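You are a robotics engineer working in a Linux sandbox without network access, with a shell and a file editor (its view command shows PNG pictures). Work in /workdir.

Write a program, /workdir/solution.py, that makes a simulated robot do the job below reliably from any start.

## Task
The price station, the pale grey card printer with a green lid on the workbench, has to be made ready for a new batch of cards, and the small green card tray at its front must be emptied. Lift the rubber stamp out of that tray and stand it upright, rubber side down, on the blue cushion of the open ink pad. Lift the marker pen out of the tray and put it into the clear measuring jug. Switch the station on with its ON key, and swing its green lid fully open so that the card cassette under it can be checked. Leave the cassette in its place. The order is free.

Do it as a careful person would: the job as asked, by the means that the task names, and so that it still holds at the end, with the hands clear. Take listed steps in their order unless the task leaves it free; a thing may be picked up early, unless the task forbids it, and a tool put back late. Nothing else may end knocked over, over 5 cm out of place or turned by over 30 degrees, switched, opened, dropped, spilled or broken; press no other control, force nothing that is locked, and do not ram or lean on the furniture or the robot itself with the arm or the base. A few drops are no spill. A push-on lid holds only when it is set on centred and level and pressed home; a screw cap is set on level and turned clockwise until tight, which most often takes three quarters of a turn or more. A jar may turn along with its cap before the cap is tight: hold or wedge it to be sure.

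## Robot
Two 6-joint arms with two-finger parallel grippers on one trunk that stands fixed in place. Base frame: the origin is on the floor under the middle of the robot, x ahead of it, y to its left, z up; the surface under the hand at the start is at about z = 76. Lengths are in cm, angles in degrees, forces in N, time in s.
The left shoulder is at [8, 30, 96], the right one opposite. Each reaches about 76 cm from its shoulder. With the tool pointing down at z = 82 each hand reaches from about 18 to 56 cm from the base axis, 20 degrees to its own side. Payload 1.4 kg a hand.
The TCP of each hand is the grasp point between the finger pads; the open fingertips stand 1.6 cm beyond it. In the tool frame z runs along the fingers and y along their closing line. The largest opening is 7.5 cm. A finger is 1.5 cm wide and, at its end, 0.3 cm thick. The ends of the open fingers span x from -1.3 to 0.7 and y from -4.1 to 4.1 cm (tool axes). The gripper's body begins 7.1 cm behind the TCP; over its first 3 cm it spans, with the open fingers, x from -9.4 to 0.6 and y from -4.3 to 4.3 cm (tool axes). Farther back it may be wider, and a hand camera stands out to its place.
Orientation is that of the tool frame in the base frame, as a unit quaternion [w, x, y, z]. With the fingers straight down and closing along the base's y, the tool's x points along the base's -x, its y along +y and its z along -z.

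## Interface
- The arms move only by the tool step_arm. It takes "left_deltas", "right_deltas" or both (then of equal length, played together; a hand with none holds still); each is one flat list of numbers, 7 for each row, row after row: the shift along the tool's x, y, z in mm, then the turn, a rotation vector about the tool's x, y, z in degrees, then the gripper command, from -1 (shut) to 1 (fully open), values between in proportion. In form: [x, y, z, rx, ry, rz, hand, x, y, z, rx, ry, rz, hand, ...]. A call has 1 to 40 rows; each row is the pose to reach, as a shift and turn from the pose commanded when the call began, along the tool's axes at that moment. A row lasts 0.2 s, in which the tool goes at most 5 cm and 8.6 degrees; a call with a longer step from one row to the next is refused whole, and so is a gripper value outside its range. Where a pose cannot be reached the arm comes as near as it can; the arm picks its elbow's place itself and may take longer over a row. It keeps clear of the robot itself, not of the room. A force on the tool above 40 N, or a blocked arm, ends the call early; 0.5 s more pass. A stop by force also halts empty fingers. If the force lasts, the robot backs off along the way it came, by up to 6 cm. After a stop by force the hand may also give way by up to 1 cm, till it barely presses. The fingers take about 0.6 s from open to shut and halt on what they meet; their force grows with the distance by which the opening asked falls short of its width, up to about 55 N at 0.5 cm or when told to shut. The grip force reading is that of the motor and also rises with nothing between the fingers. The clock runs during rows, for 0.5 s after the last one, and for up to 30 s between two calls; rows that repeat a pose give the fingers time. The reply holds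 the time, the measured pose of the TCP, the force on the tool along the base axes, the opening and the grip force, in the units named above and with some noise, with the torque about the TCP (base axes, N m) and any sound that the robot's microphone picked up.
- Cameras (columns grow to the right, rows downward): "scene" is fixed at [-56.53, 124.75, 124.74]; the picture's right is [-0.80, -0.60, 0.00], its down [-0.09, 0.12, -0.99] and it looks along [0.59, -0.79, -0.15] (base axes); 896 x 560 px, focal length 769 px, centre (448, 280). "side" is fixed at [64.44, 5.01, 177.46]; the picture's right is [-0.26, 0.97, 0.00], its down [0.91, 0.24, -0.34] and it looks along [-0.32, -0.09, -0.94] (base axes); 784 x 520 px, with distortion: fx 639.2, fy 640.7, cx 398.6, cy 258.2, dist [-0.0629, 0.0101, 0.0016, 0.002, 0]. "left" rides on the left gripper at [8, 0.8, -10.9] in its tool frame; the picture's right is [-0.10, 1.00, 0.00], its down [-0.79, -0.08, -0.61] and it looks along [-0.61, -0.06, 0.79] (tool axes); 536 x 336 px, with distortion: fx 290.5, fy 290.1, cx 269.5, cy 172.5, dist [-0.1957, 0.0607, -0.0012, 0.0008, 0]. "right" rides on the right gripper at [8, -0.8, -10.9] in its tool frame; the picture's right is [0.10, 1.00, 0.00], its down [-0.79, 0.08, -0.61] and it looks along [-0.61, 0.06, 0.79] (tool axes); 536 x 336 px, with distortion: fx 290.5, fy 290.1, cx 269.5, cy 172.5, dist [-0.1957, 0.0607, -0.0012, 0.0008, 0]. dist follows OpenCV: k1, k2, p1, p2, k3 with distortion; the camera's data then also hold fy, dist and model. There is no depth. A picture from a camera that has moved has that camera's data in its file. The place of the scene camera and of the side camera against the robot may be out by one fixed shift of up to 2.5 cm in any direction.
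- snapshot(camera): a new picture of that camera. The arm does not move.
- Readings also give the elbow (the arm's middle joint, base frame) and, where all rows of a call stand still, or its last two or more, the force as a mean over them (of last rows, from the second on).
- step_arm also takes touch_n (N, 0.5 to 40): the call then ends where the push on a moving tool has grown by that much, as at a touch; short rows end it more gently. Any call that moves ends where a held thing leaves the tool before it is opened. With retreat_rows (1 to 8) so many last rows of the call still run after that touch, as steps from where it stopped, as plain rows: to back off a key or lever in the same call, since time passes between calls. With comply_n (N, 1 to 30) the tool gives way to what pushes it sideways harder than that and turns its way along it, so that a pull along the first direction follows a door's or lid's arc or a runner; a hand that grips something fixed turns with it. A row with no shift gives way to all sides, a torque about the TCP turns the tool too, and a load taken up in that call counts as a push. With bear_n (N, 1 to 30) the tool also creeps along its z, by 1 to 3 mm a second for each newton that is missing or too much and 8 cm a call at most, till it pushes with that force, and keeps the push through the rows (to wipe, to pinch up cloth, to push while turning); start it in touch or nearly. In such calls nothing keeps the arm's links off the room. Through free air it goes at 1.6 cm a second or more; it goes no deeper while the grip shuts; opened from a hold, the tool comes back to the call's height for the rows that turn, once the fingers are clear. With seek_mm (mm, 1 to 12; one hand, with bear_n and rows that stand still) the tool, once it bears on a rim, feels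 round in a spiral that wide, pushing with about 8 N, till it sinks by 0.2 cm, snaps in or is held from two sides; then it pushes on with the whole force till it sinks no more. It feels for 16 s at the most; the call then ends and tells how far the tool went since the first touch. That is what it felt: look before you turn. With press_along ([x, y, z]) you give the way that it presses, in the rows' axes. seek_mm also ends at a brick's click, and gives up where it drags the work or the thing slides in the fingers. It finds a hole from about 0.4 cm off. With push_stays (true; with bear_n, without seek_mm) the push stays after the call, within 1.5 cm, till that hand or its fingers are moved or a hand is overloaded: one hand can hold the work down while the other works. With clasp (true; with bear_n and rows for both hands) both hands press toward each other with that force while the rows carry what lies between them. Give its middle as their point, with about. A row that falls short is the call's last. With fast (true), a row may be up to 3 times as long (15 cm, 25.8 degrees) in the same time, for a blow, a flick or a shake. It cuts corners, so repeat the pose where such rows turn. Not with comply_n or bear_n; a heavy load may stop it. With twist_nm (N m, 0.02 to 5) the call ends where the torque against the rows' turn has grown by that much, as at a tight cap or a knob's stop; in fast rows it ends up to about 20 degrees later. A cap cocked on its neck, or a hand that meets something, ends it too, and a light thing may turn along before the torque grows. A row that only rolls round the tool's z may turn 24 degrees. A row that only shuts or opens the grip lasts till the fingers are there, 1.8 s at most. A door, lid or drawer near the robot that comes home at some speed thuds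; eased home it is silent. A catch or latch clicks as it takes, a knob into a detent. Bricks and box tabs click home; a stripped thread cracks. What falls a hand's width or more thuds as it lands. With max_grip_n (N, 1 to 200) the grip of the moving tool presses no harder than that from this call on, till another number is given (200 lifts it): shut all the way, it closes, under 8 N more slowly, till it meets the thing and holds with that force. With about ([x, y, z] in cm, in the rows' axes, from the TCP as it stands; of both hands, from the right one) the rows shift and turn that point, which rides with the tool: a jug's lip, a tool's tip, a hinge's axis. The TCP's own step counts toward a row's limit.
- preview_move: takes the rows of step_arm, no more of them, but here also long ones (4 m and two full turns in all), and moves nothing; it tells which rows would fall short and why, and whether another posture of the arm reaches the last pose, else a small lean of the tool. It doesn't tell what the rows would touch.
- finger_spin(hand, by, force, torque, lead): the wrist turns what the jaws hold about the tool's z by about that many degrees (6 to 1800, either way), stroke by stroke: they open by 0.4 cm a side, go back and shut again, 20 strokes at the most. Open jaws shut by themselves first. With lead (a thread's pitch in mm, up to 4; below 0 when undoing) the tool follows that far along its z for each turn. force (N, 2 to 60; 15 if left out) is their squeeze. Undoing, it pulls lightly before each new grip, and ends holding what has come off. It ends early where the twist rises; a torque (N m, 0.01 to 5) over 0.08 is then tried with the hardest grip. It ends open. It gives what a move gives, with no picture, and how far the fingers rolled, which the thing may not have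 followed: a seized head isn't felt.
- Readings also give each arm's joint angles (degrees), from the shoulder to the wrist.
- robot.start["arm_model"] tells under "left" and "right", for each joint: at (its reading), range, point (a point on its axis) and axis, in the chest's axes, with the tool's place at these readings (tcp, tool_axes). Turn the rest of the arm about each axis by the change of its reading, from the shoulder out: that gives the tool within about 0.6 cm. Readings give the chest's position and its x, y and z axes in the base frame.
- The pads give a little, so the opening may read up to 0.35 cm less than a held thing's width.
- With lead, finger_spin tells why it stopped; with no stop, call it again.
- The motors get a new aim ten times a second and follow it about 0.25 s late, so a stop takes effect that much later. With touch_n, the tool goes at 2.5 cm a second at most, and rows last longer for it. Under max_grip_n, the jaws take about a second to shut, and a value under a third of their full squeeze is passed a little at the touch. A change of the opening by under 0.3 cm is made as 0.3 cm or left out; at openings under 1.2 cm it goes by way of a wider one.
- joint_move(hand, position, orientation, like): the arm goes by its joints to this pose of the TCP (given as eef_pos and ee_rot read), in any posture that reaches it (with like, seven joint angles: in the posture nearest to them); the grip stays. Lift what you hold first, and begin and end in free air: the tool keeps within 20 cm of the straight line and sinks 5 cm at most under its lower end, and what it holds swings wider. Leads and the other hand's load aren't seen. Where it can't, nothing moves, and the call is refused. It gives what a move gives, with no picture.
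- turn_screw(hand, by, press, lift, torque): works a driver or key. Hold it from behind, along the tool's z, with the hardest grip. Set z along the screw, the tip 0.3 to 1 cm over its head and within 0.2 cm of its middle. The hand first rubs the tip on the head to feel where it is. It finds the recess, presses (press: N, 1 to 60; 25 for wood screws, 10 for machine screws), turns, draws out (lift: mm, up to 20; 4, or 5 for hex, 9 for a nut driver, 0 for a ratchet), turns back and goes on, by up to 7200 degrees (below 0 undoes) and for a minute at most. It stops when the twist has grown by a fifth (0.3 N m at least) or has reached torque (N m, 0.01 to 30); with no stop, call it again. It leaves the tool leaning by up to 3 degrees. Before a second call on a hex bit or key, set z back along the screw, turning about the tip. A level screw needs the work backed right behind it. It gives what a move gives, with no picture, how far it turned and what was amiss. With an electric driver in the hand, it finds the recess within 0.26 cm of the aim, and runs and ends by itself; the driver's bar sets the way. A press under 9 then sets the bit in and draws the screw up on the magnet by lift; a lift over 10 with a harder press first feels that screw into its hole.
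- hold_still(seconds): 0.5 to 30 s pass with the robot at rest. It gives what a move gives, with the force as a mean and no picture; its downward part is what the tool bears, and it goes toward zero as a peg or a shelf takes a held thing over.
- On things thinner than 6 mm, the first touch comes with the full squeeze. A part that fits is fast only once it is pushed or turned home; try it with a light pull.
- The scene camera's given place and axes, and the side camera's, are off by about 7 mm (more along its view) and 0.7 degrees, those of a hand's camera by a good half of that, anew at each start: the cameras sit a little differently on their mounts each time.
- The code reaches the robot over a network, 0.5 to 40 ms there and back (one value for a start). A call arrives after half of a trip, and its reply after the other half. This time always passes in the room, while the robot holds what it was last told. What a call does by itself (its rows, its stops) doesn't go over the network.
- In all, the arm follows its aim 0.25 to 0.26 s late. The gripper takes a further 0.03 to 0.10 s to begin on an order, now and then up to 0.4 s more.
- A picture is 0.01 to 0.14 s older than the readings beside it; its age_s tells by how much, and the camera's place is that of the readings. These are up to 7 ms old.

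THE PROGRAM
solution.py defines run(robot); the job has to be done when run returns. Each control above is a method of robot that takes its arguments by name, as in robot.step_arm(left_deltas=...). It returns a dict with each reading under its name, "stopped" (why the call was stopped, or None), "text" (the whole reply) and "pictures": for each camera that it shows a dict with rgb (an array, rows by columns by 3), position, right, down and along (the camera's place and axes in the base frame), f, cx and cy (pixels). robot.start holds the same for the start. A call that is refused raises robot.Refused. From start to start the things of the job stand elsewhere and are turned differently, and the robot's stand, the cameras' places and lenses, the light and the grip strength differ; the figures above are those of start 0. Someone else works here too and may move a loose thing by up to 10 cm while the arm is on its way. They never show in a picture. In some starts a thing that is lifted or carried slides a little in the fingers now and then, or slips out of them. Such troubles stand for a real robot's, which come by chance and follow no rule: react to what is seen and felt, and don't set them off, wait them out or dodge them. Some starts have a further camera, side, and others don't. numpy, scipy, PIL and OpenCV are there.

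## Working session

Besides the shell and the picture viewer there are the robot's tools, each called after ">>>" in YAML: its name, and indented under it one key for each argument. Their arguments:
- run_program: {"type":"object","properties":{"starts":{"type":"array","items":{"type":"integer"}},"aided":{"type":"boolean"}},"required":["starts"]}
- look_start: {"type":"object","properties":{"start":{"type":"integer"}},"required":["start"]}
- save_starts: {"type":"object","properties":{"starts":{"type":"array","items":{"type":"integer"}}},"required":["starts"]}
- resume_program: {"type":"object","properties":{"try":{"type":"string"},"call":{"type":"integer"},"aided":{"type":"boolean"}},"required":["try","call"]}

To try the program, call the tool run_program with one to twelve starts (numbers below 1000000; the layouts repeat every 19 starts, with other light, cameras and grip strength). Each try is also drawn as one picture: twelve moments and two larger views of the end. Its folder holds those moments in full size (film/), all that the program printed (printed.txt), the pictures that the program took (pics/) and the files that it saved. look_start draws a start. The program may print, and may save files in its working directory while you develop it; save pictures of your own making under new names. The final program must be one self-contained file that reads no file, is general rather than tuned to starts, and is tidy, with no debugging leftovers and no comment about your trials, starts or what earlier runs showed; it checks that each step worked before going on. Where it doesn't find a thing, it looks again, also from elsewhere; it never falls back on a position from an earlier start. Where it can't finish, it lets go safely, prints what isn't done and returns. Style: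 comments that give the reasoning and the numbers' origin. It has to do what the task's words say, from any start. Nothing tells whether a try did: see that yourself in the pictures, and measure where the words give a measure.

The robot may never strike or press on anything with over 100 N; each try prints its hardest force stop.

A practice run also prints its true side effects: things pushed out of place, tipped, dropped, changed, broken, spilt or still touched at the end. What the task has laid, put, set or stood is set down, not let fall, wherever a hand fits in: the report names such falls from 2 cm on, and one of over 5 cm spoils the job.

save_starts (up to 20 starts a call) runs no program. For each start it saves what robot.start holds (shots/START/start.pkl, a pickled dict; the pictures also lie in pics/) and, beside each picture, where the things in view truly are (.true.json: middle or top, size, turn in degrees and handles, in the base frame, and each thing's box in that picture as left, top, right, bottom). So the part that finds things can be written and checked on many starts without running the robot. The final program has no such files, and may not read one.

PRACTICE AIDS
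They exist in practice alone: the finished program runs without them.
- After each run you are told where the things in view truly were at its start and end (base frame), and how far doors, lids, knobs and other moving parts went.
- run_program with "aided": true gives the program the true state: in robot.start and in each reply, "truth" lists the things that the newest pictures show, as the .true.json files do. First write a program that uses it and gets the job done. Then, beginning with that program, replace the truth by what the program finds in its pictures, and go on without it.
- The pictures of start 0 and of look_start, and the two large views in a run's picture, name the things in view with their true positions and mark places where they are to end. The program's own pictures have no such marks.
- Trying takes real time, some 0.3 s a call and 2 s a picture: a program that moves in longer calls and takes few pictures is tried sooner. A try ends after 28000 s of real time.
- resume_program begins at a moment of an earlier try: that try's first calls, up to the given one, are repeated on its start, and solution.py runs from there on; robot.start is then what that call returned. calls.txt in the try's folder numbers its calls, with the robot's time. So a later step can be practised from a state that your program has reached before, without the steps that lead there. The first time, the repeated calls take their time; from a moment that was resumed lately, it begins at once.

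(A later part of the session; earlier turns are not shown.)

>>> run_program:
  starts: [2001,2002,2003,2004,2005,2006,2007,2008,2009,2010,2011,2012]

```text
start 2001: the program ran to its end; ended at 345 s after 188 calls; force stops 0; side effects: none; picture: runs/036_start2001/film.png
truly, at the start (base frame, cm): rubber stamp middle [49.0, -19.5, 82.3], turned 0.0 degrees; pad top [34.0, -6.1, 77.4], turned 92.0 degrees; marker pen middle [46.0, -13.8, 79.3], turned 0.0 degrees; measuring jug middle [50.1, 7.7, 83.2], turned 1.0 degrees; price station power key middle [55.2, -11.0, 88.6], slid to -0.0 (shut 0.0, open 0.2); price station lid middle [62.0, -17.0, 89.7], turned to -0.0 degrees (shut 0.0, open 92.0); price station print key middle [55.2, -23.0, 88.6], slid to -0.0 (shut 0.0, open 0.2); sponge middle [52.0, 38.0, 77.6]; ink pad middle [30.4, -6.2, 76.8], turned 92.0 degrees; price station middle [59.3, -16.9, 85.2], turned -90.0 degrees; returns card middle [55.0, 50.0, 76.0], turned -5.0 degrees; kitchen scale tare button middle [50.4, 60.5, 77.9], slid to -0.0 (shut 0.0, open 0.2); price station plug middle [77.8, -32.5, 84.8], turned -90.0 degrees; price station cord middle [75.7, -28.1, 77.5]; kitchen scale middle [59.0, 66.0, 76.9], turned -90.0 degrees
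truly, at the end (base frame, cm): rubber stamp middle [34.3, -6.5, 81.3], turned 91.0 degrees; pad top [34.0, -6.1, 77.4], turned 92.0 degrees; marker pen middle [49.5, 6.4, 82.7], turned -56.0 degrees; measuring jug middle [50.1, 7.7, 83.2], turned 1.0 degrees; price station power key middle [55.3, -11.0, 88.6], slid to -0.0 (shut 0.0, open 0.2); price station lid middle [67.0, -17.0, 94.5], turned to 92.0 degrees (shut 0.0, open 92.0); kitchen scale tare button middle [50.4, 60.5, 77.9], slid to -0.0 (shut 0.0, open 0.2); sponge middle [52.0, 38.0, 77.6]; returns card middle [55.0, 50.0, 76.0], turned -5.0 degrees
truly, parts that move: price station power key slides from 0 (shut) to 2 (open) mm: -0 at the start, -0 to -0 on the way, -0 at the end; price station lid turns from 0 (shut) to 92 (open) degrees: -0 at the start, -0 to 92 on the way, 92 at the end; price station print key slides from 0 (shut) to 2 (open) mm: -0 at the start, -0 to -0 on the way, -0 at the end; kitchen scale tare button slides from 0 (shut) to 2 (open) mm: -0 at the start, -0 to -0 on the way, -0 at the end; right workbench drawer slides from 0 (shut) to 475 (open) mm: 0 at the start, 0 to 0 on the way, 0 at the end
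Done: the pen is in the jug, the stamp is on the ink pad, the station is on and its lid is open.

start 2002: the program ran to its end; ended at 371 s after 202 calls; force stops 0; side effects: none; picture: runs/036_start2002/film.png
truly, at the start (base frame, cm): rubber stamp middle [49.0, -14.5, 82.3], turned 0.0 degrees; pad top [33.0, 22.8, 77.4], turned 31.0 degrees; marker pen middle [46.0, -8.8, 79.3], turned 0.0 degrees; measuring jug middle [51.8, 30.5, 83.2], turned 6.0 degrees; price station power key middle [55.2, -6.0, 88.6], slid to -0.0 (shut 0.0, open 0.2); price station lid middle [62.0, -12.0, 89.7], turned to -0.0 degrees (shut 0.0, open 92.0); ink pad middle [31.1, 25.9, 76.8], turned 31.0 degrees; price station print key middle [55.2, -18.0, 88.6], slid to -0.0 (shut 0.0, open 0.2); sponge middle [52.0, 43.0, 77.6]; price station middle [59.3, -11.9, 85.2], turned -90.0 degrees; returns card middle [55.0, 55.0, 76.0], turned -5.0 degrees; price station plug middle [77.8, -27.5, 84.8], turned -90.0 degrees; kitchen scale tare button middle [50.4, 65.5, 77.9], slid to -0.0 (shut 0.0, open 0.2); price station cord middle [75.7, -23.1, 77.5]; cleaning cloth middle [78.9, 15.6, 76.1], its own corners [[66.4, 28.7, 76.1], [65.5, 5.0, 76.3], [89.8, 3.6, 76.1], [90.7, 27.3, 76.2]], 100% lying open
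truly, at the end (base frame, cm): rubber stamp middle [32.8, 22.7, 81.3], turned 30.0 degrees; pad top [33.0, 22.8, 77.4], turned 31.0 degrees; marker pen middle [50.8, 30.1, 81.9], turned -68.0 degrees; measuring jug middle [51.8, 30.5, 83.2], turned 6.0 degrees; price station power key middle [55.2, -6.0, 88.6], slid to -0.0 (shut 0.0, open 0.2); price station lid middle [67.0, -12.0, 94.5], turned to 92.0 degrees (shut 0.0, open 92.0); kitchen scale tare button middle [50.4, 65.5, 77.9], slid to -0.0 (shut 0.0, open 0.2); sponge middle [52.0, 43.0, 77.6]; ink pad middle [31.1, 25.9, 76.8], turned 31.0 degrees; returns card middle [55.0, 55.0, 76.0], turned -5.0 degrees
truly, parts that move: price station power key slides from 0 (shut) to 2 (open) mm: -0 at the start, -0 to -0 on the way, -0 at the end; price station lid turns from 0 (shut) to 92 (open) degrees: -0 at the start, -0 to 92 on the way, 92 at the end; price station print key slides from 0 (shut) to 2 (open) mm: -0 at the start, -0 to -0 on the way, -0 at the end; kitchen scale tare button slides from 0 (shut) to 2 (open) mm: -0 at the start, -0 to -0 on the way, -0 at the end
Done: the pen is in the jug, the stamp is on the ink pad, the station is on and its lid is open.

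start 2003: the program ran to its end; ended at 377 s after 199 calls; force stops 0; side effects: none; picture: runs/036_start2003/film.png
truly, at the start (base frame, cm): rubber stamp middle [54.0, -14.5, 82.3], turned 0.0 degrees; pad top [32.3, 19.6, 77.4], turned -136.0 degrees; marker pen middle [51.0, -8.8, 79.3], turned 0.0 degrees; measuring jug middle [64.0, 23.5, 83.2], turned 87.0 degrees; price station power key middle [60.2, -6.0, 88.6], slid to -0.0 (shut 0.0, open 0.2); price station lid middle [67.0, -12.0, 89.7], turned to -0.0 degrees (shut 0.0, open 92.0); ink pad middle [34.8, 17.0, 76.8], turned -136.0 degrees; price station print key middle [60.2, -18.0, 88.6], slid to -0.0 (shut 0.0, open 0.2); sponge middle [57.0, 43.0, 77.6]; returns card middle [60.0, 55.0, 76.0], turned -5.0 degrees; price station middle [64.3, -11.9, 85.2], turned -90.0 degrees; kitchen scale tare button middle [55.4, 65.5, 77.9], slid to -0.0 (shut 0.0, open 0.2); price station plug middle [82.8, -27.5, 84.8], turned -90.0 degrees; price station cord middle [80.7, -23.1, 77.5]
truly, at the end (base frame, cm): rubber stamp middle [32.6, 19.6, 81.3], turned 44.0 degrees; pad top [32.3, 19.6, 77.4], turned -136.0 degrees; marker pen middle [64.2, 22.0, 81.9], turned -18.0 degrees; measuring jug middle [64.0, 23.5, 83.2], turned 87.0 degrees; price station power key middle [60.3, -6.0, 88.6], slid to -0.0 (shut 0.0, open 0.2); price station lid middle [72.0, -12.0, 94.5], turned to 92.0 degrees (shut 0.0, open 92.0); kitchen scale tare button middle [55.4, 65.5, 77.9], slid to -0.0 (shut 0.0, open 0.2); sponge middle [57.0, 43.0, 77.6]
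truly, parts that move: price station power key slides from 0 (shut) to 2 (open) mm: -0 at the start, -0 to -0 on the way, -0 at the end; price station lid turns from 0 (shut) to 92 (open) degrees: -0 at the start, -0 to 92 on the way, 92 at the end; price station print key slides from 0 (shut) to 2 (open) mm: -0 at the start, -0 to -0 on the way, -0 at the end; kitchen scale tare button slides from 0 (shut) to 2 (open) mm: -0 at the start, -0 to -0 on the way, -0 at the end; right workbench drawer slides from 0 (shut) to 475 (open) mm: 0 at the start, 0 to 0 on the way, 0 at the end; middle workbench drawer slides from 0 (shut) to 475 (open) mm: 0 at the start, 0 to 0 on the way, 0 at the end
Done: the pen is in the jug, the stamp is on the ink pad, the station is on and its lid is open.

start 2004: the program ran to its end; ended at 376 s after 194 calls; force stops 0; side effects: none; picture: runs/036_start2004/film.png
truly, at the start (base frame, cm): rubber stamp middle [49.0, -19.5, 82.3], turned 0.0 degrees; pad top [29.9, 25.0, 77.4], turned -180.0 degrees; marker pen middle [46.0, -13.8, 79.3], turned 0.0 degrees; measuring jug middle [52.8, 11.6, 83.2], turned -2.0 degrees; price station power key middle [55.2, -11.0, 88.6], slid to -0.0 (shut 0.0, open 0.2); price station lid middle [62.0, -17.0, 89.7], turned to -0.0 degrees (shut 0.0, open 92.0); ink pad middle [29.9, 21.4, 76.8], turned -180.0 degrees; price station print key middle [55.2, -23.0, 88.6], slid to -0.0 (shut 0.0, open 0.2); sponge middle [52.0, 38.0, 77.6]; price station middle [59.3, -16.9, 85.2], turned -90.0 degrees; returns card middle [55.0, 50.0, 76.0], turned -5.0 degrees; price station plug middle [77.8, -32.5, 84.8], turned -90.0 degrees; price station cord middle [75.7,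 -28.1, 77.5]; kitchen scale middle [59.0, 66.0, 76.9], turned -90.0 degrees
truly, at the end (base frame, cm): rubber stamp middle [30.0, 25.3, 81.3], turned 13.0 degrees; pad top [29.9, 25.0, 77.4], turned -180.0 degrees; marker pen middle [52.2, 10.5, 82.7], turned 120.0 degrees; measuring jug middle [52.8, 11.6, 83.2], turned -2.0 degrees; price station power key middle [55.2, -11.0, 88.6], slid to -0.0 (shut 0.0, open 0.2); price station lid middle [67.0, -17.0, 94.5], turned to 92.0 degrees (shut 0.0, open 92.0); ink pad middle [29.9, 21.4, 76.8], turned -180.0 degrees; sponge middle [52.0, 38.0, 77.6]; returns card middle [55.0, 50.0, 76.0], turned -5.0 degrees
truly, parts that move: price station power key slides from 0 (shut) to 2 (open) mm: -0 at the start, -0 to -0 on the way, -0 at the end; price station lid turns from 0 (shut) to 92 (open) degrees: -0 at the start, -0 to 92 on the way, 92 at the end; price station print key slides from 0 (shut) to 2 (open) mm: -0 at the start, -0 to -0 on the way, -0 at the end; kitchen scale tare button slides from 0 (shut) to 2 (open) mm: -0 at the start, -0 to -0 on the way, -0 at the end
Looking again: the right arm was stopped: stopped in row 6 (right hand): the held thing left the tool; the commanded pose is now the measured one.
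Done: the pen is in the jug, the stamp is on the ink pad, the station is on and its lid is open.

start 2005: the program ran to its end; ended at 401 s after 214 calls; force stops 0; side effects: none; picture: runs/036_start2005/film.png
truly, at the start (base frame, cm): rubber stamp middle [49.0, -19.5, 82.3], turned 0.0 degrees; pad top [37.4, 19.5, 77.4], turned 98.0 degrees; marker pen middle [46.0, -13.8, 79.3], turned 0.0 degrees; measuring jug middle [53.8, 19.0, 83.2], turned -67.0 degrees; price station power key middle [55.2, -11.0, 88.6], slid to -0.0 (shut 0.0, open 0.2); price station lid middle [62.0, -17.0, 89.7], turned to -0.0 degrees (shut 0.0, open 92.0); ink pad middle [33.8, 19.0, 76.8], turned 98.0 degrees; price station print key middle [55.2, -23.0, 88.6], slid to -0.0 (shut 0.0, open 0.2); sponge middle [52.0, 38.0, 77.6]; price station middle [59.3, -16.9, 85.2], turned -90.0 degrees; returns card middle [55.0, 50.0, 76.0], turned -5.0 degrees; price station plug middle [77.8, -32.5, 84.8], turned -90.0 degrees; price station cord middle [75.7, -28.1, 77.5]; kitchen scale middle [59.0, 66.0, 76.9], turned -90.0 degrees
truly, at the end (base frame, cm): rubber stamp middle [37.0, 19.4, 81.3], turned 97.0 degrees; pad top [37.4, 19.5, 77.4], turned 98.0 degrees; marker pen middle [53.1, 19.9, 81.9], turned -63.0 degrees; measuring jug middle [53.8, 18.9, 83.2], turned -67.0 degrees; price station power key middle [55.2, -11.0, 88.6], slid to -0.0 (shut 0.0, open 0.2); price station lid middle [67.0, -17.0, 94.5], turned to 92.0 degrees (shut 0.0, open 92.0); sponge middle [52.0, 38.0, 77.6]; returns card middle [55.0, 50.0, 76.0], turned -5.0 degrees; ink pad middle [33.8, 19.0, 76.8], turned 98.0 degrees
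truly, parts that move: price station power key slides from 0 (shut) to 2 (open) mm: -0 at the start, -0 to -0 on the way, -0 at the end; price station lid turns from 0 (shut) to 92 (open) degrees: -0 at the start, -0 to 92 on the way, 92 at the end; price station print key slides from 0 (shut) to 2 (open) mm: -0 at the start, -0 to -0 on the way, -0 at the end; kitchen scale tare button slides from 0 (shut) to 2 (open) mm: -0 at the start, -0 to -0 on the way, -0 at the end
Looking again: the right arm was stopped: stopped in row 6 (right hand): the held thing left the tool; the commanded pose is now the measured one.
Done: the pen is in the jug, the stamp is on the ink pad, the station is on and its lid is open.

start 2006: the program ran to its end; ended at 329 s after 173 calls; force stops 0; side effects: none; picture: runs/036_start2006/film.png
truly, at the start (base frame, cm): rubber stamp middle [44.0, -19.5, 82.3], turned 0.0 degrees; pad top [29.2, 5.5, 77.4], turned 150.0 degrees; marker pen middle [41.0, -13.8, 79.3], turned 0.0 degrees; measuring jug middle [51.5, 5.2, 83.2], turned -112.0 degrees; price station power key middle [50.2, -11.0, 88.6], slid to -0.0 (shut 0.0, open 0.2); price station lid middle [57.0, -17.0, 89.7], turned to -0.0 degrees (shut 0.0, open 92.0); price station print key middle [50.2, -23.0, 88.6], slid to -0.0 (shut 0.0, open 0.2); sponge middle [47.0, 38.0, 77.6]; price station middle [54.3, -16.9, 85.2], turned -90.0 degrees; returns card middle [50.0, 50.0, 76.0], turned -5.0 degrees; ink pad middle [27.4, 2.4, 76.8], turned 150.0 degrees; price station plug middle [72.8, -32.5, 84.8], turned -90.0 degrees; kitchen scale tare button middle [45.4, 60.5, 77.9], slid to -0.0 (shut 0.0, open 0.2); price station cord middle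 [70.7, -28.1, 77.5]; kitchen scale middle [54.0, 66.0, 76.9], turned -90.0 degrees; cleaning cloth middle [73.9, 10.6, 76.1], its own corners [[61.4, 23.7, 76.1], [60.5, 0.0, 76.3], [84.8, -1.4, 76.1], [85.7, 22.3, 76.2]], 100% lying open
truly, at the end (base frame, cm): rubber stamp middle [29.1, 5.5, 81.3], turned 149.0 degrees; pad top [29.2, 5.5, 77.4], turned 150.0 degrees; marker pen middle [52.3, 6.4, 81.9], turned 113.0 degrees; measuring jug middle [51.5, 5.2, 83.2], turned -112.0 degrees; price station power key middle [50.2, -11.0, 88.6], slid to -0.0 (shut 0.0, open 0.2); price station lid middle [62.0, -17.0, 94.5], turned to 92.0 degrees (shut 0.0, open 92.0); kitchen scale tare button middle [45.4, 60.5, 77.9], slid to -0.0 (shut 0.0, open 0.2); sponge middle [47.0, 38.0, 77.6]; returns card middle [50.0, 50.0, 76.0], turned -5.0 degrees; kitchen scale middle [54.0, 66.0, 76.9], turned -90.0 degrees
truly, parts that move: price station power key slides from 0 (shut) to 2 (open) mm: -0 at the start, -0 to -0 on the way, -0 at the end; price station lid turns from 0 (shut) to 92 (open) degrees: -0 at the start, -0 to 92 on the way, 92 at the end; price station print key slides from 0 (shut) to 2 (open) mm: -0 at the start, -0 to -0 on the way, -0 at the end; kitchen scale tare button slides from 0 (shut) to 2 (open) mm: -0 at the start, -0 to -0 on the way, -0 at the end
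Done: the pen is in the jug, the stamp is on the ink pad, the station is on and its lid is open.

start 2007: the program ran to its end; ended at 339 s after 192 calls; force stops 0; side effects: none; picture: runs/036_start2007/film.png
truly, at the start (base frame, cm): rubber stamp middle [49.0, -14.5, 82.3], turned 0.0 degrees; pad top [30.3, -1.4, 77.4], turned 142.0 degrees; marker pen middle [46.0, -8.8, 79.3], turned 0.0 degrees; measuring jug middle [54.2, 12.9, 83.2], turned -82.0 degrees; price station power key middle [55.2, -6.0, 88.6], slid to -0.0 (shut 0.0, open 0.2); price station lid middle [62.0, -12.0, 89.7], turned to -0.0 degrees (shut 0.0, open 92.0); price station print key middle [55.2, -18.0, 88.6], slid to -0.0 (shut 0.0, open 0.2); sponge middle [52.0, 43.0, 77.6]; card cassette middle [63.0, -12.0, 87.5], turned -90.0 degrees; price station middle [59.3, -11.9, 85.2], turned -90.0 degrees; ink pad middle [28.1, -4.3, 76.8], turned 142.0 degrees; returns card middle [55.0, 55.0, 76.0], turned -5.0 degrees; price station plug middle [77.8, -27.5, 84.8], turned -90.0 degrees; price station cord middle [75.7, -23.1, 77.5]; cleaning cloth middle [78.9, 15.6, 76.1], its own corners [[66.4, 28.7, 76.1], [65.5, 5.0, 76.3], [89.8, 3.6, 76.1], [90.7, 27.3, 76.2]], 100% lying open
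truly, at the end (base frame, cm): rubber stamp middle [30.5, -1.6, 81.3], turned 141.0 degrees; pad top [30.3, -1.4, 77.4], turned 142.0 degrees; marker pen middle [53.8, 13.9, 81.9], turned 107.0 degrees; measuring jug middle [54.2, 12.8, 83.2], turned -82.0 degrees; price station power key middle [55.2, -6.0, 88.6], slid to -0.0 (shut 0.0, open 0.2); price station lid middle [67.0, -12.0, 94.5], turned to 92.0 degrees (shut 0.0, open 92.0); sponge middle [52.0, 43.0, 77.6]
truly, parts that move: price station power key slides from 0 (shut) to 2 (open) mm: -0 at the start, -0 to -0 on the way, -0 at the end; price station lid turns from 0 (shut) to 92 (open) degrees: -0 at the start, -0 to 92 on the way, 92 at the end; price station print key slides from 0 (shut) to 2 (open) mm: -0 at the start, -0 to -0 on the way, -0 at the end; kitchen scale tare button slides from 0 (shut) to 2 (open) mm: -0 at the start, -0 to -0 on the way, -0 at the end
Done: the pen is in the jug, the stamp is on the ink pad, the station is on and its lid is open.

start 2008: the program ran to its end; ended at 522 s after 274 calls; force stops 0; side effects: none; picture: runs/036_start2008/film.png
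truly, at the start (base frame, cm): rubber stamp middle [54.0, -19.5, 82.3], turned 0.0 degrees; pad top [38.3, 39.7, 77.4], turned -171.0 degrees; marker pen middle [51.0, -13.8, 79.3], turned 0.0 degrees; measuring jug middle [53.0, 16.0, 83.2], turned 151.0 degrees; price station power key middle [60.2, -11.0, 88.6], slid to -0.0 (shut 0.0, open 0.2); price station lid middle [67.0, -17.0, 89.7], turned to -0.0 degrees (shut 0.0, open 92.0); ink pad middle [38.8, 36.1, 76.8], turned -171.0 degrees; price station print key middle [60.2, -23.0, 88.6], slid to -0.0 (shut 0.0, open 0.2); sponge middle [57.0, 38.0, 77.6]; returns card middle [60.0, 50.0, 76.0], turned -5.0 degrees; price station middle [64.3, -16.9, 85.2], turned -90.0 degrees; kitchen scale tare button middle [55.4, 60.5, 77.9], slid to -0.0 (shut 0.0, open 0.2); price station plug middle [82.8, -32.5, 84.8], turned -90.0 degrees; price station cord middle [80.7, -28.1, 77.5]; kitchen scale middle [64.0, 66.0, 76.9], turned -90.0 degrees
truly, at the end (base frame, cm): rubber stamp middle [38.1, 39.9, 81.3], turned 8.0 degrees; pad top [38.3, 39.7, 77.4], turned -171.0 degrees; marker pen middle [57.6, 10.9, 81.8], turned 132.0 degrees; measuring jug middle [54.8, 11.2, 83.2], turned 147.0 degrees; price station power key middle [60.3, -11.0, 88.6], slid to -0.0 (shut 0.0, open 0.2); price station lid middle [72.0, -17.0, 94.5], turned to 92.0 degrees (shut 0.0, open 92.0); ink pad middle [38.8, 36.1, 76.8], turned -171.0 degrees; kitchen scale tare button middle [55.4, 60.5, 77.9], slid to -0.0 (shut 0.0, open 0.2)
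truly, parts that move: price station power key slides from 0 (shut) to 2 (open) mm: -0 at the start, -0 to -0 on the way, -0 at the end; price station lid turns from 0 (shut) to 92 (open) degrees: -0 at the start, -0 to 92 on the way, 92 at the end; price station print key slides from 0 (shut) to 2 (open) mm: -0 at the start, -0 to -0 on the way, -0 at the end; kitchen scale tare button slides from 0 (shut) to 2 (open) mm: -0 at the start, -0 to -0 on the way, -0 at the end; right workbench drawer slides from 0 (shut) to 475 (open) mm: 0 at the start, 0 to 0 on the way, 0 at the end; middle workbench drawer slides from 0 (shut) to 475 (open) mm: 0 at the start, 0 to 0 on the way, 0 at the end
Looking again: the left arm was stopped: stopped in row 6 (left hand): the held thing left the tool; the commanded pose is now the measured one.
Looking again: the left arm was stopped: stopped in row 5 (left hand): the held thing left the tool; the commanded pose is now the measured one.
Done: the pen is in the jug, the stamp is on the ink pad, the station is on and its lid is open.

start 2009: the program ran to its end; ended at 432 s after 232 calls; force stops 0; side effects: none; picture: runs/036_start2009/film.png
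truly, at the start (base frame, cm): rubber stamp middle [49.0, -19.5, 82.3], turned 0.0 degrees; pad top [28.6, 31.1, 77.4], turned 151.0 degrees; marker pen middle [46.0, -13.8, 79.3], turned 0.0 degrees; measuring jug middle [52.9, 22.3, 83.2], turned 157.0 degrees; price station power key middle [55.2, -11.0, 88.6], slid to -0.0 (shut 0.0, open 0.2); price station lid middle [62.0, -17.0, 89.7], turned to -0.0 degrees (shut 0.0, open 92.0); ink pad middle [26.9, 27.9, 76.8], turned 151.0 degrees; price station print key middle [55.2, -23.0, 88.6], slid to -0.0 (shut 0.0, open 0.2); sponge middle [52.0, 38.0, 77.6]; middle workbench drawer middle [43.2, 32.0, 63.8], slid to 0.0 (shut 0.0, open 47.5); price station middle [59.3, -16.9, 85.2], turned -90.0 degrees; returns card middle [55.0, 50.0, 76.0], turned -5.0 degrees; right workbench drawer middle [43.2, -8.5, 63.8], slid to 0.0 (shut 0.0, open 47.5); kitchen scale tare button middle [50.4, 60.5, 77.9], slid to -0.0 (shut 0.0, open 0.2); price station plug middle [77.8, -32.5, 84.8], turned -90.0 degrees; price station cord middle [75.7, -28.1, 77.5]
truly, at the end (base frame, cm): rubber stamp middle [28.3, 31.5, 81.3], turned -28.0 degrees; pad top [28.6, 31.1, 77.4], turned 151.0 degrees; marker pen middle [55.1, 21.9, 81.5], turned 152.0 degrees; measuring jug middle [52.9, 22.3, 83.2], turned 157.0 degrees; price station power key middle [55.2, -11.0, 88.6], slid to -0.0 (shut 0.0, open 0.2); price station lid middle [67.0, -17.0, 94.5], turned to 92.0 degrees (shut 0.0, open 92.0); ink pad middle [26.9, 27.9, 76.8], turned 151.0 degrees; kitchen scale tare button middle [50.4, 60.5, 77.9], slid to -0.0 (shut 0.0, open 0.2); sponge middle [52.0, 38.0, 77.6]; returns card middle [55.0, 50.0, 76.0], turned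 -5.0 degrees
truly, parts that move: price station power key slides from 0 (shut) to 2 (open) mm: -0 at the start, -0 to -0 on the way, -0 at the end; price station lid turns from 0 (shut) to 92 (open) degrees: -0 at the start, -0 to 92 on the way, 92 at the end; price station print key slides from 0 (shut) to 2 (open) mm: -0 at the start, -0 to -0 on the way, -0 at the end; middle workbench drawer slides from 0 (shut) to 475 (open) mm: 0 at the start, 0 to 0 on the way, 0 at the end; right workbench drawer slides from 0 (shut) to 475 (open) mm: 0 at the start, 0 to 0 on the way, 0 at the end; kitchen scale tare button slides from 0 (shut) to 2 (open) mm: -0 at the start, -0 to -0 on the way, -0 at the end; left workbench drawer slides from 0 (shut) to 475 (open) mm: 0 at the start, 0 to 0 on the way, 0 at the end
Done: the pen is in the jug, the stamp is on the ink pad, the station is on and its lid is open.

start 2010: the program ran to its end; ended at 362 s after 198 calls; force stops 0; side effects: none; picture: runs/036_start2010/film.png
truly, at the start (base frame, cm): rubber stamp middle [49.0, -14.5, 82.3], turned 0.0 degrees; pad top [32.2, 15.0, 77.4], turned 72.0 degrees; marker pen middle [46.0, -8.8, 79.3], turned 0.0 degrees; measuring jug middle [54.3, 14.1, 83.2], turned -7.0 degrees; price station power key middle [55.2, -6.0, 88.6], slid to -0.0 (shut 0.0, open 0.2); price station lid middle [62.0, -12.0, 89.7], turned to -0.0 degrees (shut 0.0, open 92.0); price station print key middle [55.2, -18.0, 88.6], slid to -0.0 (shut 0.0, open 0.2); ink pad middle [28.8, 16.1, 76.8], turned 72.0 degrees; sponge middle [52.0, 43.0, 77.6]; card cassette middle [63.0, -12.0, 87.5], turned -90.0 degrees; price station middle [59.3, -11.9, 85.2], turned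 -90.0 degrees; returns card middle [55.0, 55.0, 76.0], turned -5.0 degrees; price station plug middle [77.8, -27.5, 84.8], turned -90.0 degrees; kitchen scale tare button middle [50.4, 65.5, 77.9], slid to -0.0 (shut 0.0, open 0.2); price station cord middle [75.7, -23.1, 77.5]; cleaning cloth middle [78.9, 15.6, 76.1], its own corners [[66.4, 28.7, 76.1], [65.5, 5.0, 76.3], [89.8, 3.6, 76.1], [90.7, 27.3, 76.2]], 100% lying open
truly, at the end (base frame, cm): rubber stamp middle [32.2, 15.1, 81.3], turned 71.0 degrees; pad top [32.2, 15.0, 77.4], turned 72.0 degrees; marker pen middle [53.7, 14.3, 81.8], turned 121.0 degrees; measuring jug middle [54.4, 14.1, 83.2], turned -7.0 degrees; price station power key middle [55.2, -6.0, 88.6], slid to -0.0 (shut 0.0, open 0.2); price station lid middle [67.0, -12.0, 94.5], turned to 92.0 degrees (shut 0.0, open 92.0); kitchen scale tare button middle [50.4, 65.5, 77.9], slid to -0.0 (shut 0.0, open 0.2); sponge middle [52.0, 43.0, 77.6]; returns card middle [55.0, 55.0, 76.0], turned -5.0 degrees
truly, parts that move: price station power key slides from 0 (shut) to 2 (open) mm: -0 at the start, -0 to -0 on the way, -0 at the end; price station lid turns from 0 (shut) to 92 (open) degrees: -0 at the start, -0 to 92 on the way, 92 at the end; price station print key slides from 0 (shut) to 2 (open) mm: -0 at the start, -0 to -0 on the way, -0 at the end; kitchen scale tare button slides from 0 (shut) to 2 (open) mm: -0 at the start, -0 to -0 on the way, -0 at the end
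Looking again: the marker pen has moved.
Done: the pen is in the jug, the stamp is on the ink pad, the station is on and its lid is open.

start 2011: the program ran to its end; ended at 379 s after 206 calls; force stops 0; side effects: none; picture: runs/036_start2011/film.png
truly, at the start (base frame, cm): rubber stamp middle [49.0, -14.5, 82.3], turned 0.0 degrees; pad top [34.8, 22.6, 77.4], turned 176.0 degrees; marker pen middle [46.0, -8.8, 79.3], turned 0.0 degrees; measuring jug middle [54.7, 22.6, 83.2], turned -167.0 degrees; price station power key middle [55.2, -6.0, 88.6], slid to -0.0 (shut 0.0, open 0.2); price station lid middle [62.0, -12.0, 89.7], turned to -0.0 degrees (shut 0.0, open 92.0); ink pad middle [34.6, 19.0, 76.8], turned 176.0 degrees; price station print key middle [55.2, -18.0, 88.6], slid to -0.0 (shut 0.0, open 0.2); sponge middle [52.0, 43.0, 77.6]; card cassette middle [63.0, -12.0, 87.5], turned -90.0 degrees; price station middle [59.3, -11.9, 85.2], turned -90.0 degrees; returns card middle [55.0, 55.0, 76.0], turned -5.0 degrees; price station plug middle [77.8, -27.5, 84.8], turned -90.0 degrees; price station cord middle [75.7, -23.1, 77.5]; kitchen scale tare button middle [50.4, 65.5, 77.9], slid to -0.0 (shut 0.0, open 0.2); cleaning cloth middle [78.9, 15.6, 76.1], its own corners [[66.4, 28.7, 76.1], [65.5, 5.0, 76.3], [89.8, 3.6, 76.1], [90.7, 27.3, 76.2]], 100% lying open
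truly, at the end (base frame, cm): rubber stamp middle [35.1, 22.8, 81.3], turned -3.0 degrees; pad top [34.9, 22.6, 77.4], turned 176.0 degrees; marker pen middle [56.4, 22.8, 81.9], turned 125.0 degrees; measuring jug middle [54.7, 22.6, 83.2], turned -167.0 degrees; price station power key middle [55.3, -6.0, 88.6], slid to -0.0 (shut 0.0, open 0.2); price station lid middle [67.0, -12.0, 94.5], turned to 92.0 degrees (shut 0.0, open 92.0); kitchen scale tare button middle [50.4, 65.5, 77.9], slid to -0.0 (shut 0.0, open 0.2); sponge middle [52.0, 43.0, 77.6]; returns card middle [55.0, 55.0, 76.0], turned -5.0 degrees; ink pad middle [34.6, 19.0, 76.8], turned 176.0 degrees
truly, parts that move: price station power key slides from 0 (shut) to 2 (open) mm: -0 at the start, -0 to -0 on the way, -0 at the end; price station lid turns from 0 (shut) to 92 (open) degrees: -0 at the start, -0 to 92 on the way, 92 at the end; price station print key slides from 0 (shut) to 2 (open) mm: -0 at the start, -0 to -0 on the way, -0 at the end; kitchen scale tare button slides from 0 (shut) to 2 (open) mm: -0 at the start, -0 to -0 on the way, -0 at the end; right workbench drawer slides from 0 (shut) to 475 (open) mm: 0 at the start, 0 to 0 on the way, 0 at the end
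Done: the pen is in the jug, the stamp is on the ink pad, the station is on and its lid is open.

start 2012: the program ran to its end; ended at 421 s after 209 calls; force stops 0; side effects: none; picture: runs/036_start2012/film.png
truly, at the start (base frame, cm): rubber stamp middle [49.0, -9.5, 82.3], turned 0.0 degrees; pad top [27.1, 12.9, 77.4], turned 8.0 degrees; marker pen middle [46.0, -3.8, 79.3], turned 0.0 degrees; measuring jug middle [45.9, 13.6, 83.2], turned -18.0 degrees; price station power key middle [55.2, -1.0, 88.6], slid to -0.0 (shut 0.0, open 0.2); price station lid middle [62.0, -7.0, 89.7], turned to -0.0 degrees (shut 0.0, open 92.0); price station print key middle [55.2, -13.0, 88.6], slid to -0.0 (shut 0.0, open 0.2); ink pad middle [26.6, 16.5, 76.8], turned 8.0 degrees; sponge middle [52.0, 48.0, 77.6]; price station middle [59.3, -6.9, 85.2], turned -90.0 degrees; returns card middle [55.0, 60.0, 76.0], turned -5.0 degrees; price station plug middle [77.8, -22.5, 84.8], turned -90.0 degrees; price station cord middle [75.7, -18.1, 77.5]; cleaning cloth middle [78.9, 20.6, 76.1], its own corners [[66.4, 33.7, 76.1], [65.5, 10.0, 76.3], [89.8, 8.6, 76.1], [90.7, 32.3, 76.2]], 100% lying open; kitchen scale tare button middle [50.4, 70.5, 77.9], slid to -0.0 (shut 0.0, open 0.2)
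truly, at the end (base frame, cm): rubber stamp middle [25.8, 10.9, 81.3], turned 8.0 degrees; pad top [25.9, 11.4, 77.4], turned 8.0 degrees; marker pen middle [44.9, 13.9, 81.9], turned 25.0 degrees; measuring jug middle [45.9, 13.7, 83.2], turned -18.0 degrees; price station power key middle [55.2, -1.0, 88.6], slid to -0.0 (shut 0.0, open 0.2); price station lid middle [67.0, -7.0, 94.5], turned to 92.0 degrees (shut 0.0, open 92.0); kitchen scale tare button middle [50.4, 70.5, 77.9], slid to -0.0 (shut 0.0, open 0.2); returns card middle [55.0, 60.0, 76.0], turned -5.0 degrees
truly, parts that move: price station power key slides from 0 (shut) to 2 (open) mm: -0 at the start, -0 to -0 on the way, -0 at the end; price station lid turns from 0 (shut) to 92 (open) degrees: -0 at the start, -0 to 92 on the way, 92 at the end; price station print key slides from 0 (shut) to 2 (open) mm: -0 at the start, -0 to -0 on the way, -0 at the end; kitchen scale tare button slides from 0 (shut) to 2 (open) mm: -0 at the start, -0 to -0 on the way, -0 at the end; right workbench drawer slides from 0 (shut) to 475 (open) mm: 0 at the start, 0 to 0 on the way, 0 at the end; middle workbench drawer slides from 0 (shut) to 475 (open) mm: 0 at the start, 0 to 0 on the way, 0 at the end
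Looking again: the marker pen has moved.
Done: the pen is in the jug, the stamp is on the ink pad, the station is on and its lid is open.
```

View /workdir/runs/036_start2008/film.png

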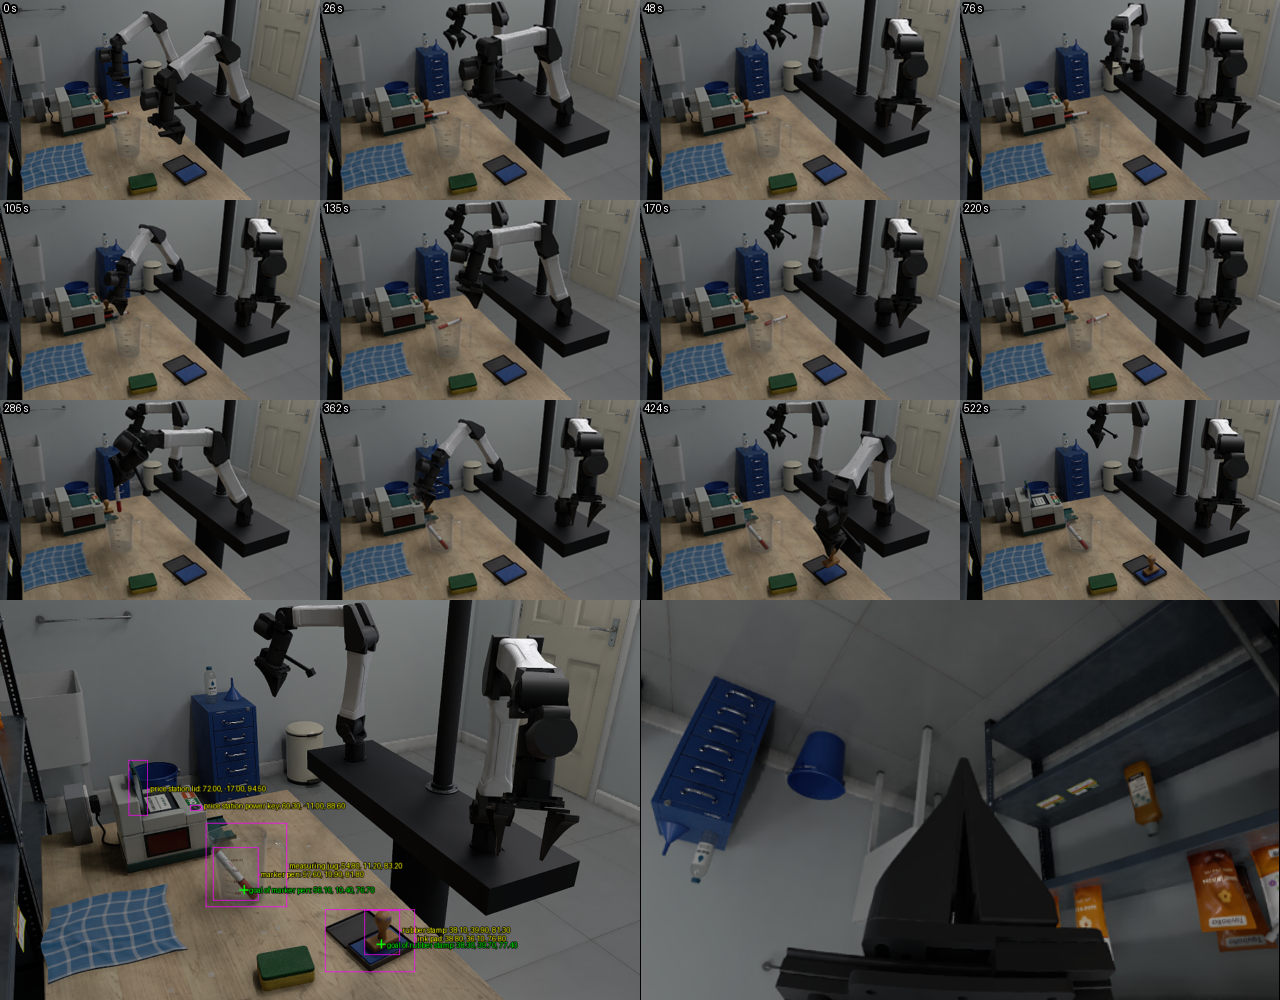

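View /workdir/runs/036_start2012/film.png

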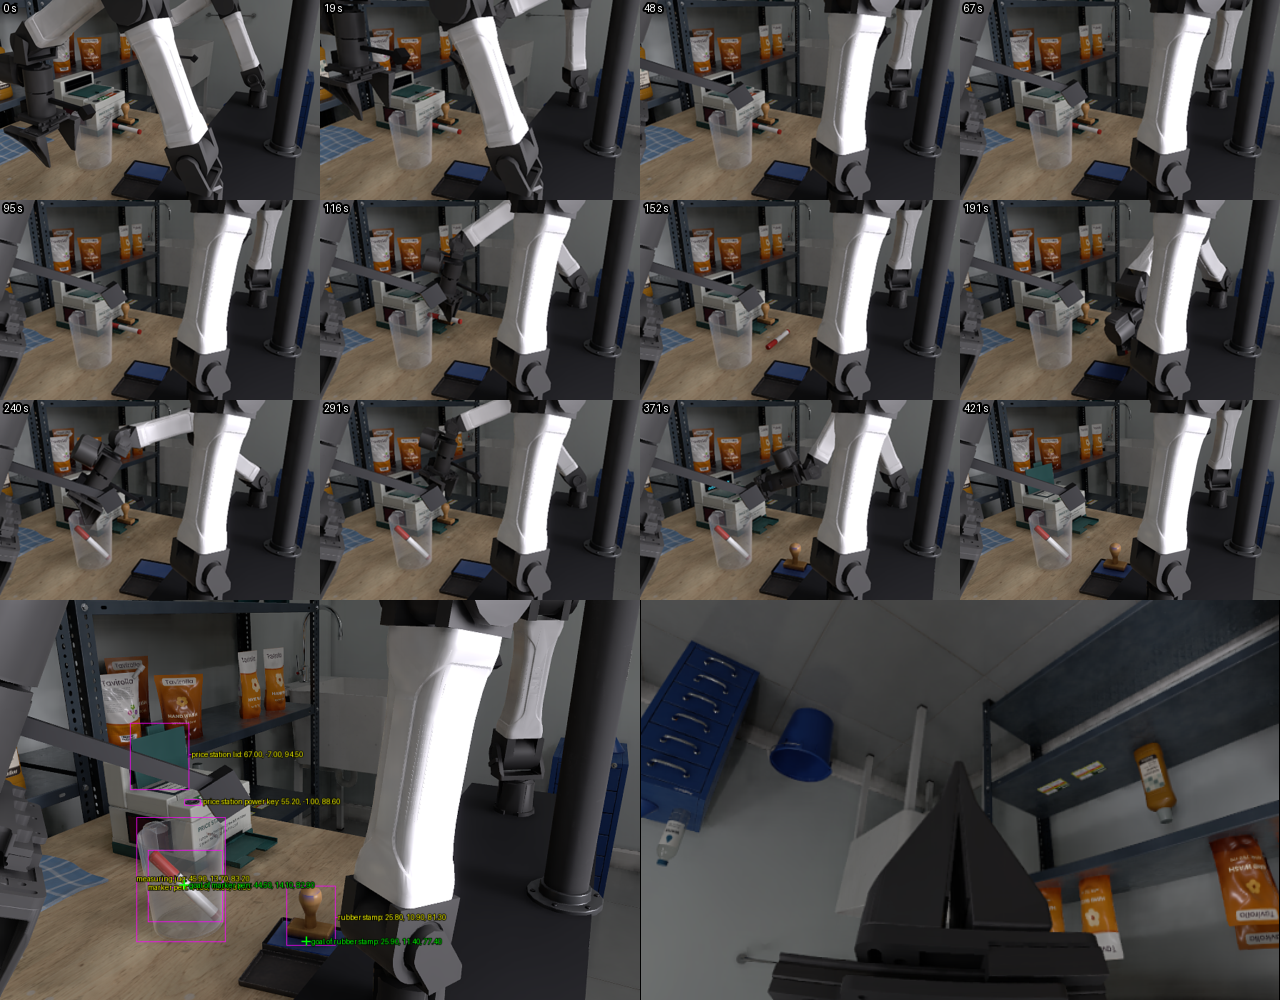

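```bash
cd /workdir; cat dev/t_pics.py; cat dev/calls.py; ls runs/036_start2008; cat runs/036_start2008/printed.txt; head -c 1500 runs/036_start2008/calls.txt; ls runs/036_start2008/pics | head -100 | tr '\n' ' '
```

```text
import sys,glob,cv2,numpy as np,json
d=sys.argv[1]; lo,hi=int(sys.argv[2]),int(sys.argv[3]); s=float(sys.argv[4]) if len(sys.argv)>4 else .6; n=int(sys.argv[5]) if len(sys.argv)>5 else 4
P=[p for p in sorted(glob.glob(f'/workdir/runs/{d}/pics/*.png')) if not p.split('/')[-1].startswith('000')]
T=[l.split() for l in open(f'/workdir/runs/{d}/calls.txt') if 'snapshot' in l]
ims=[]
for p,t in zip(P,T):
    if lo<=int(t[0])<=hi:
        im=cv2.imread(p).astype('f4'); im=(im*min(2,110/im[:150].mean())).clip(0,255).astype('u1'); im=cv2.resize(im,None,fx=s,fy=s,interpolation=cv2.INTER_AREA)
        cv2.putText(im,f"{p.split('/')[-1][:-4]} c{t[0]} {t[1]}s",(4,im.shape[0]-6),0,.5,(0,255,255),1); ims.append(im)
ims+=[ims[0]*0]*(-len(ims)%n)
cv2.imwrite('/workdir/v/a.png',np.vstack([np.hstack(ims[i:i+n]) for i in range(0,len(ims),n)]))
from rp import *
d=sys.argv[1]; a,z=int(sys.argv[2]),int(sys.argv[3])
L=pickle.load(open(f'/workdir/runs/{d}/log.pkl','rb')); b,V=load(d)
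for n,k,kw,r in L['calls']:
    if a<=n<=z:
        hs=[h for h in('left','right') if h+'_deltas' in kw] or sys.argv[4:5] or ['right']; h=hs[0]
        arm=getattr(b,h); arm.note(r); arm.errors=L['errors'][h]; P=b.station.inverse@arm.pose
        rows=np.array(kw.get(h+'_deltas',[0]*7)).reshape(-1,7)
        print(n,k[:4],h[0],len(rows),'t%.1f'%r['clock'],'tcp',P.p,'tip',P((0.65,0,1.6)),'tilt%.0f'%np.degrees(np.arcsin(-P.R[2,0])),'F',r[h+'_ft_force'],'w',arm.opening,'q',arm.readings.round(0),r['stopped'] or '',' '.join(l for l in r['text'].split('\n') if 'heard' in l or 'reach' in l)[:90])
calls.txt
film
film.png
pics
printed.txt
solution.py
Looking again: the left arm was stopped: stopped in row 6 (left hand): the held thing left the tool; the commanded pose is now the measured one.
Looking again: the left arm was stopped: stopped in row 5 (left hand): the held thing left the tool; the commanded pose is now the measured one.
Done: the pen is in the jug, the stamp is on the ink pad, the station is on and its lid is open.
1 2.0 s step_arm
2 3.0 s hold_still
3 3.0 s snapshot
4 5.0 s step_arm
5 6.0 s hold_still
6 6.0 s snapshot
7 8.8 s step_arm
8 9.8 s hold_still
9 9.9 s snapshot
10 12.1 s step_arm
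11 13.1 s hold_still
12 13.2 s snapshot
13 16.5 s step_arm
14 17.6 s hold_still
15 17.6 s snapshot
16 20.0 s step_arm
17 21.0 s hold_still
18 21.0 s snapshot
19 26.5 s step_arm
20 29.3 s step_arm
21 30.3 s hold_still
22 30.3 s snapshot
23 33.0 s step_arm
24 34.0 s hold_still
25 34.0 s snapshot
26 36.5 s step_arm
27 37.5 s hold_still
28 37.5 s snapshot
29 39.2 s step_arm
30 40.2 s hold_still
31 40.2 s snapshot
32 48.4 s step_arm
33 52.6 s step_arm
34 53.6 s hold_still
35 53.7 s snapshot
36 58.5 s step_arm
37 61.9 s step_arm
38 63.0 s hold_still
39 63.0 s snapshot
40 66.5 s step_arm
41 70.8 s step_arm
42 71.8 s hold_still
43 71.9 s snapshot
44 75.0 s step_arm
45 76.0 s hold_still
46 76.1 s snapshot
47 80.3 s step_arm
48 84.2 s step_arm
49 85.2 s hold_still
50 85.2 s snapshot
51 91.3 s step_arm
52 93.4 s step_arm
53 99.1 s step_arm
54 100.1 s hold_still
55 100.1 s snapshot
56 101.8 s step_arm
57 103.0 s step_arm
58 105.3 s step_arm
59 107.0 s step_arm
60 108.8 s step_arm
61 109.9 s hold_still
62 109.9 s snapshot
63 110.8 s step_arm
64 111.8 s step_arm
65 113.3 s step_arm
66 114.2 s step_arm
67 115.2 s step_arm
68 116.1 s step_arm
69 117.0 s step_arm
70 118.6 s step_arm
71 119.7 s step_arm
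72 120.8 s step_arm
73 122.8 s step_arm
74 124.2 s step_arm
75 125.2 s hold_still
76 125.3 s snapshot
77 131.2 s step000_left.json 000_left.png 000_right.json 000_right.png 000_scene.json 000_scene.png 000_side.json 000_side.png 003_left.json 003_left.png 007_right.json 007_right.png 010_right.json 010_right.png 014_right.json 014_right.png 018_right.json 018_right.png 021_right.json 021_right.png 026_left.json 026_left.png 030_left.json 030_left.png 033_left.json 033_left.png 037_left.json 037_left.png 043_right.json 043_right.png 048_left.json 048_left.png 053_right.json 053_right.png 057_right.json 057_right.png 062_left.json 062_left.png 069_right.json 069_right.png 077_right.json 077_right.png 094_right.json 094_right.png 099_left.json 099_left.png 104_left.json 104_left.png 120_right.json 120_right.png 125_left.json 125_left.png 130_left.json 130_left.png 146_right.json 146_right.png 151_left.json 151_left.png 155_left.json 155_left.png 169_left.json 169_left.png 172_right.json 172_right.png 177_left.json 177_left.png 188_left.json 188_left.png 192_right.json 192_right.png 197_left.json 197_left.png 201_right.json 201_right.png 206_left.json 206_left.png 211_right.json 211_right.png 223_right.json 223_right.png 234_right.json 234_right.png 238_left.json 238_left.png 243_left.json 243_left.png 254_left.json 254_left.png 256_left.json 256_left.png 267_left.json 267_left.png 273_right.json 273_right.png 279_right.json 279_right.png 282_right.json 282_right.png 286_right.json 286_right.png 
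```

```bash
cd /workdir/dev; python3 t_pics.py 036_start2008 70 190 0.55 5; sed -n 74,190p ../runs/036_start2008/calls.txt | tr '\n' ';'
```

```text
74 124.2 s step_arm;75 125.2 s hold_still;76 125.3 s snapshot;77 131.2 s step_arm;78 135.5 s step_arm;79 136.5 s hold_still;80 136.5 s snapshot;81 140.2 s step_arm;82 146.8 s step_arm;83 147.9 s hold_still;84 147.9 s snapshot;85 149.4 s step_arm;86 150.8 s step_arm;87 151.7 s step_arm;88 152.7 s step_arm;89 153.6 s step_arm;90 154.5 s step_arm;91 157.1 s step_arm;92 158.8 s step_arm;93 160.9 s step_arm;94 161.9 s hold_still;95 170.4 s step_arm;96 175.5 s step_arm;97 176.5 s hold_still;98 176.5 s snapshot;99 181.9 s step_arm;100 186.2 s step_arm;101 187.2 s hold_still;102 187.3 s snapshot;103 190.0 s step_arm;104 196.9 s step_arm;105 197.9 s hold_still;106 197.9 s snapshot;107 199.5 s step_arm;108 200.8 s step_arm;109 201.8 s step_arm;110 202.7 s step_arm;111 203.6 s step_arm;112 204.6 s step_arm;113 207.3 s step_arm;114 209.0 s step_arm;115 210.8 s step_arm;116 211.8 s hold_still;117 220.3 s step_arm;118 225.0 s step_arm;119 226.0 s hold_still;120 226.0 s snapshot;121 231.1 s step_arm;122 236.0 s step_arm;123 237.0 s hold_still;124 237.0 s snapshot;125 239.9 s step_arm;126 246.4 s step_arm;127 247.4 s hold_still;128 247.4 s snapshot;129 249.0 s step_arm;130 250.3 s step_arm;131 251.2 s step_arm;132 252.2 s step_arm;133 253.1 s step_arm;134 254.0 s step_arm;135 256.6 s step_arm;136 258.3 s step_arm;137 267.0 s step_arm;138 271.8 s step_arm;139 272.8 s hold_still;140 272.8 s snapshot;141 278.9 s step_arm;142 279.9 s hold_still;143 280.0 s snapshot;144 286.2 s step_arm;145 287.2 s step_arm;146 288.2 s hold_still;147 288.2 s snapshot;148 289.4 s step_arm;149 293.4 s step_arm;150 294.3 s step_arm;151 295.9 s step_arm;152 297.4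 s step_arm;153 298.7 s step_arm;154 303.1 s step_arm;155 305.9 s step_arm;156 307.0 s hold_still;157 307.0 s snapshot;158 312.4 s step_arm;159 316.9 s step_arm;160 317.9 s hold_still;161 317.9 s snapshot;162 323.0 s step_arm;163 325.6 s step_arm;164 326.7 s hold_still;165 326.7 s snapshot;166 329.7 s step_arm;167 334.0 s step_arm;168 335.0 s hold_still;169 335.0 s snapshot;170 339.3 s step_arm;171 343.2 s step_arm;172 344.2 s hold_still;173 344.2 s snapshot;174 351.1 s step_arm;175 352.3 s step_arm;176 357.7 s step_arm;177 358.8 s hold_still;178 358.8 s snapshot;179 360.6 s step_arm;180 361.8 s step_arm;181 362.7 s step_arm;182 363.6 s step_arm;183 364.6 s step_arm;184 365.5 s step_arm;185 368.2 s step_arm;186 370.0 s step_arm;187 372.6 s step_arm;188 373.6 s hold_still;189 373.6 s snapshot;190 374.6 s step_arm;
```

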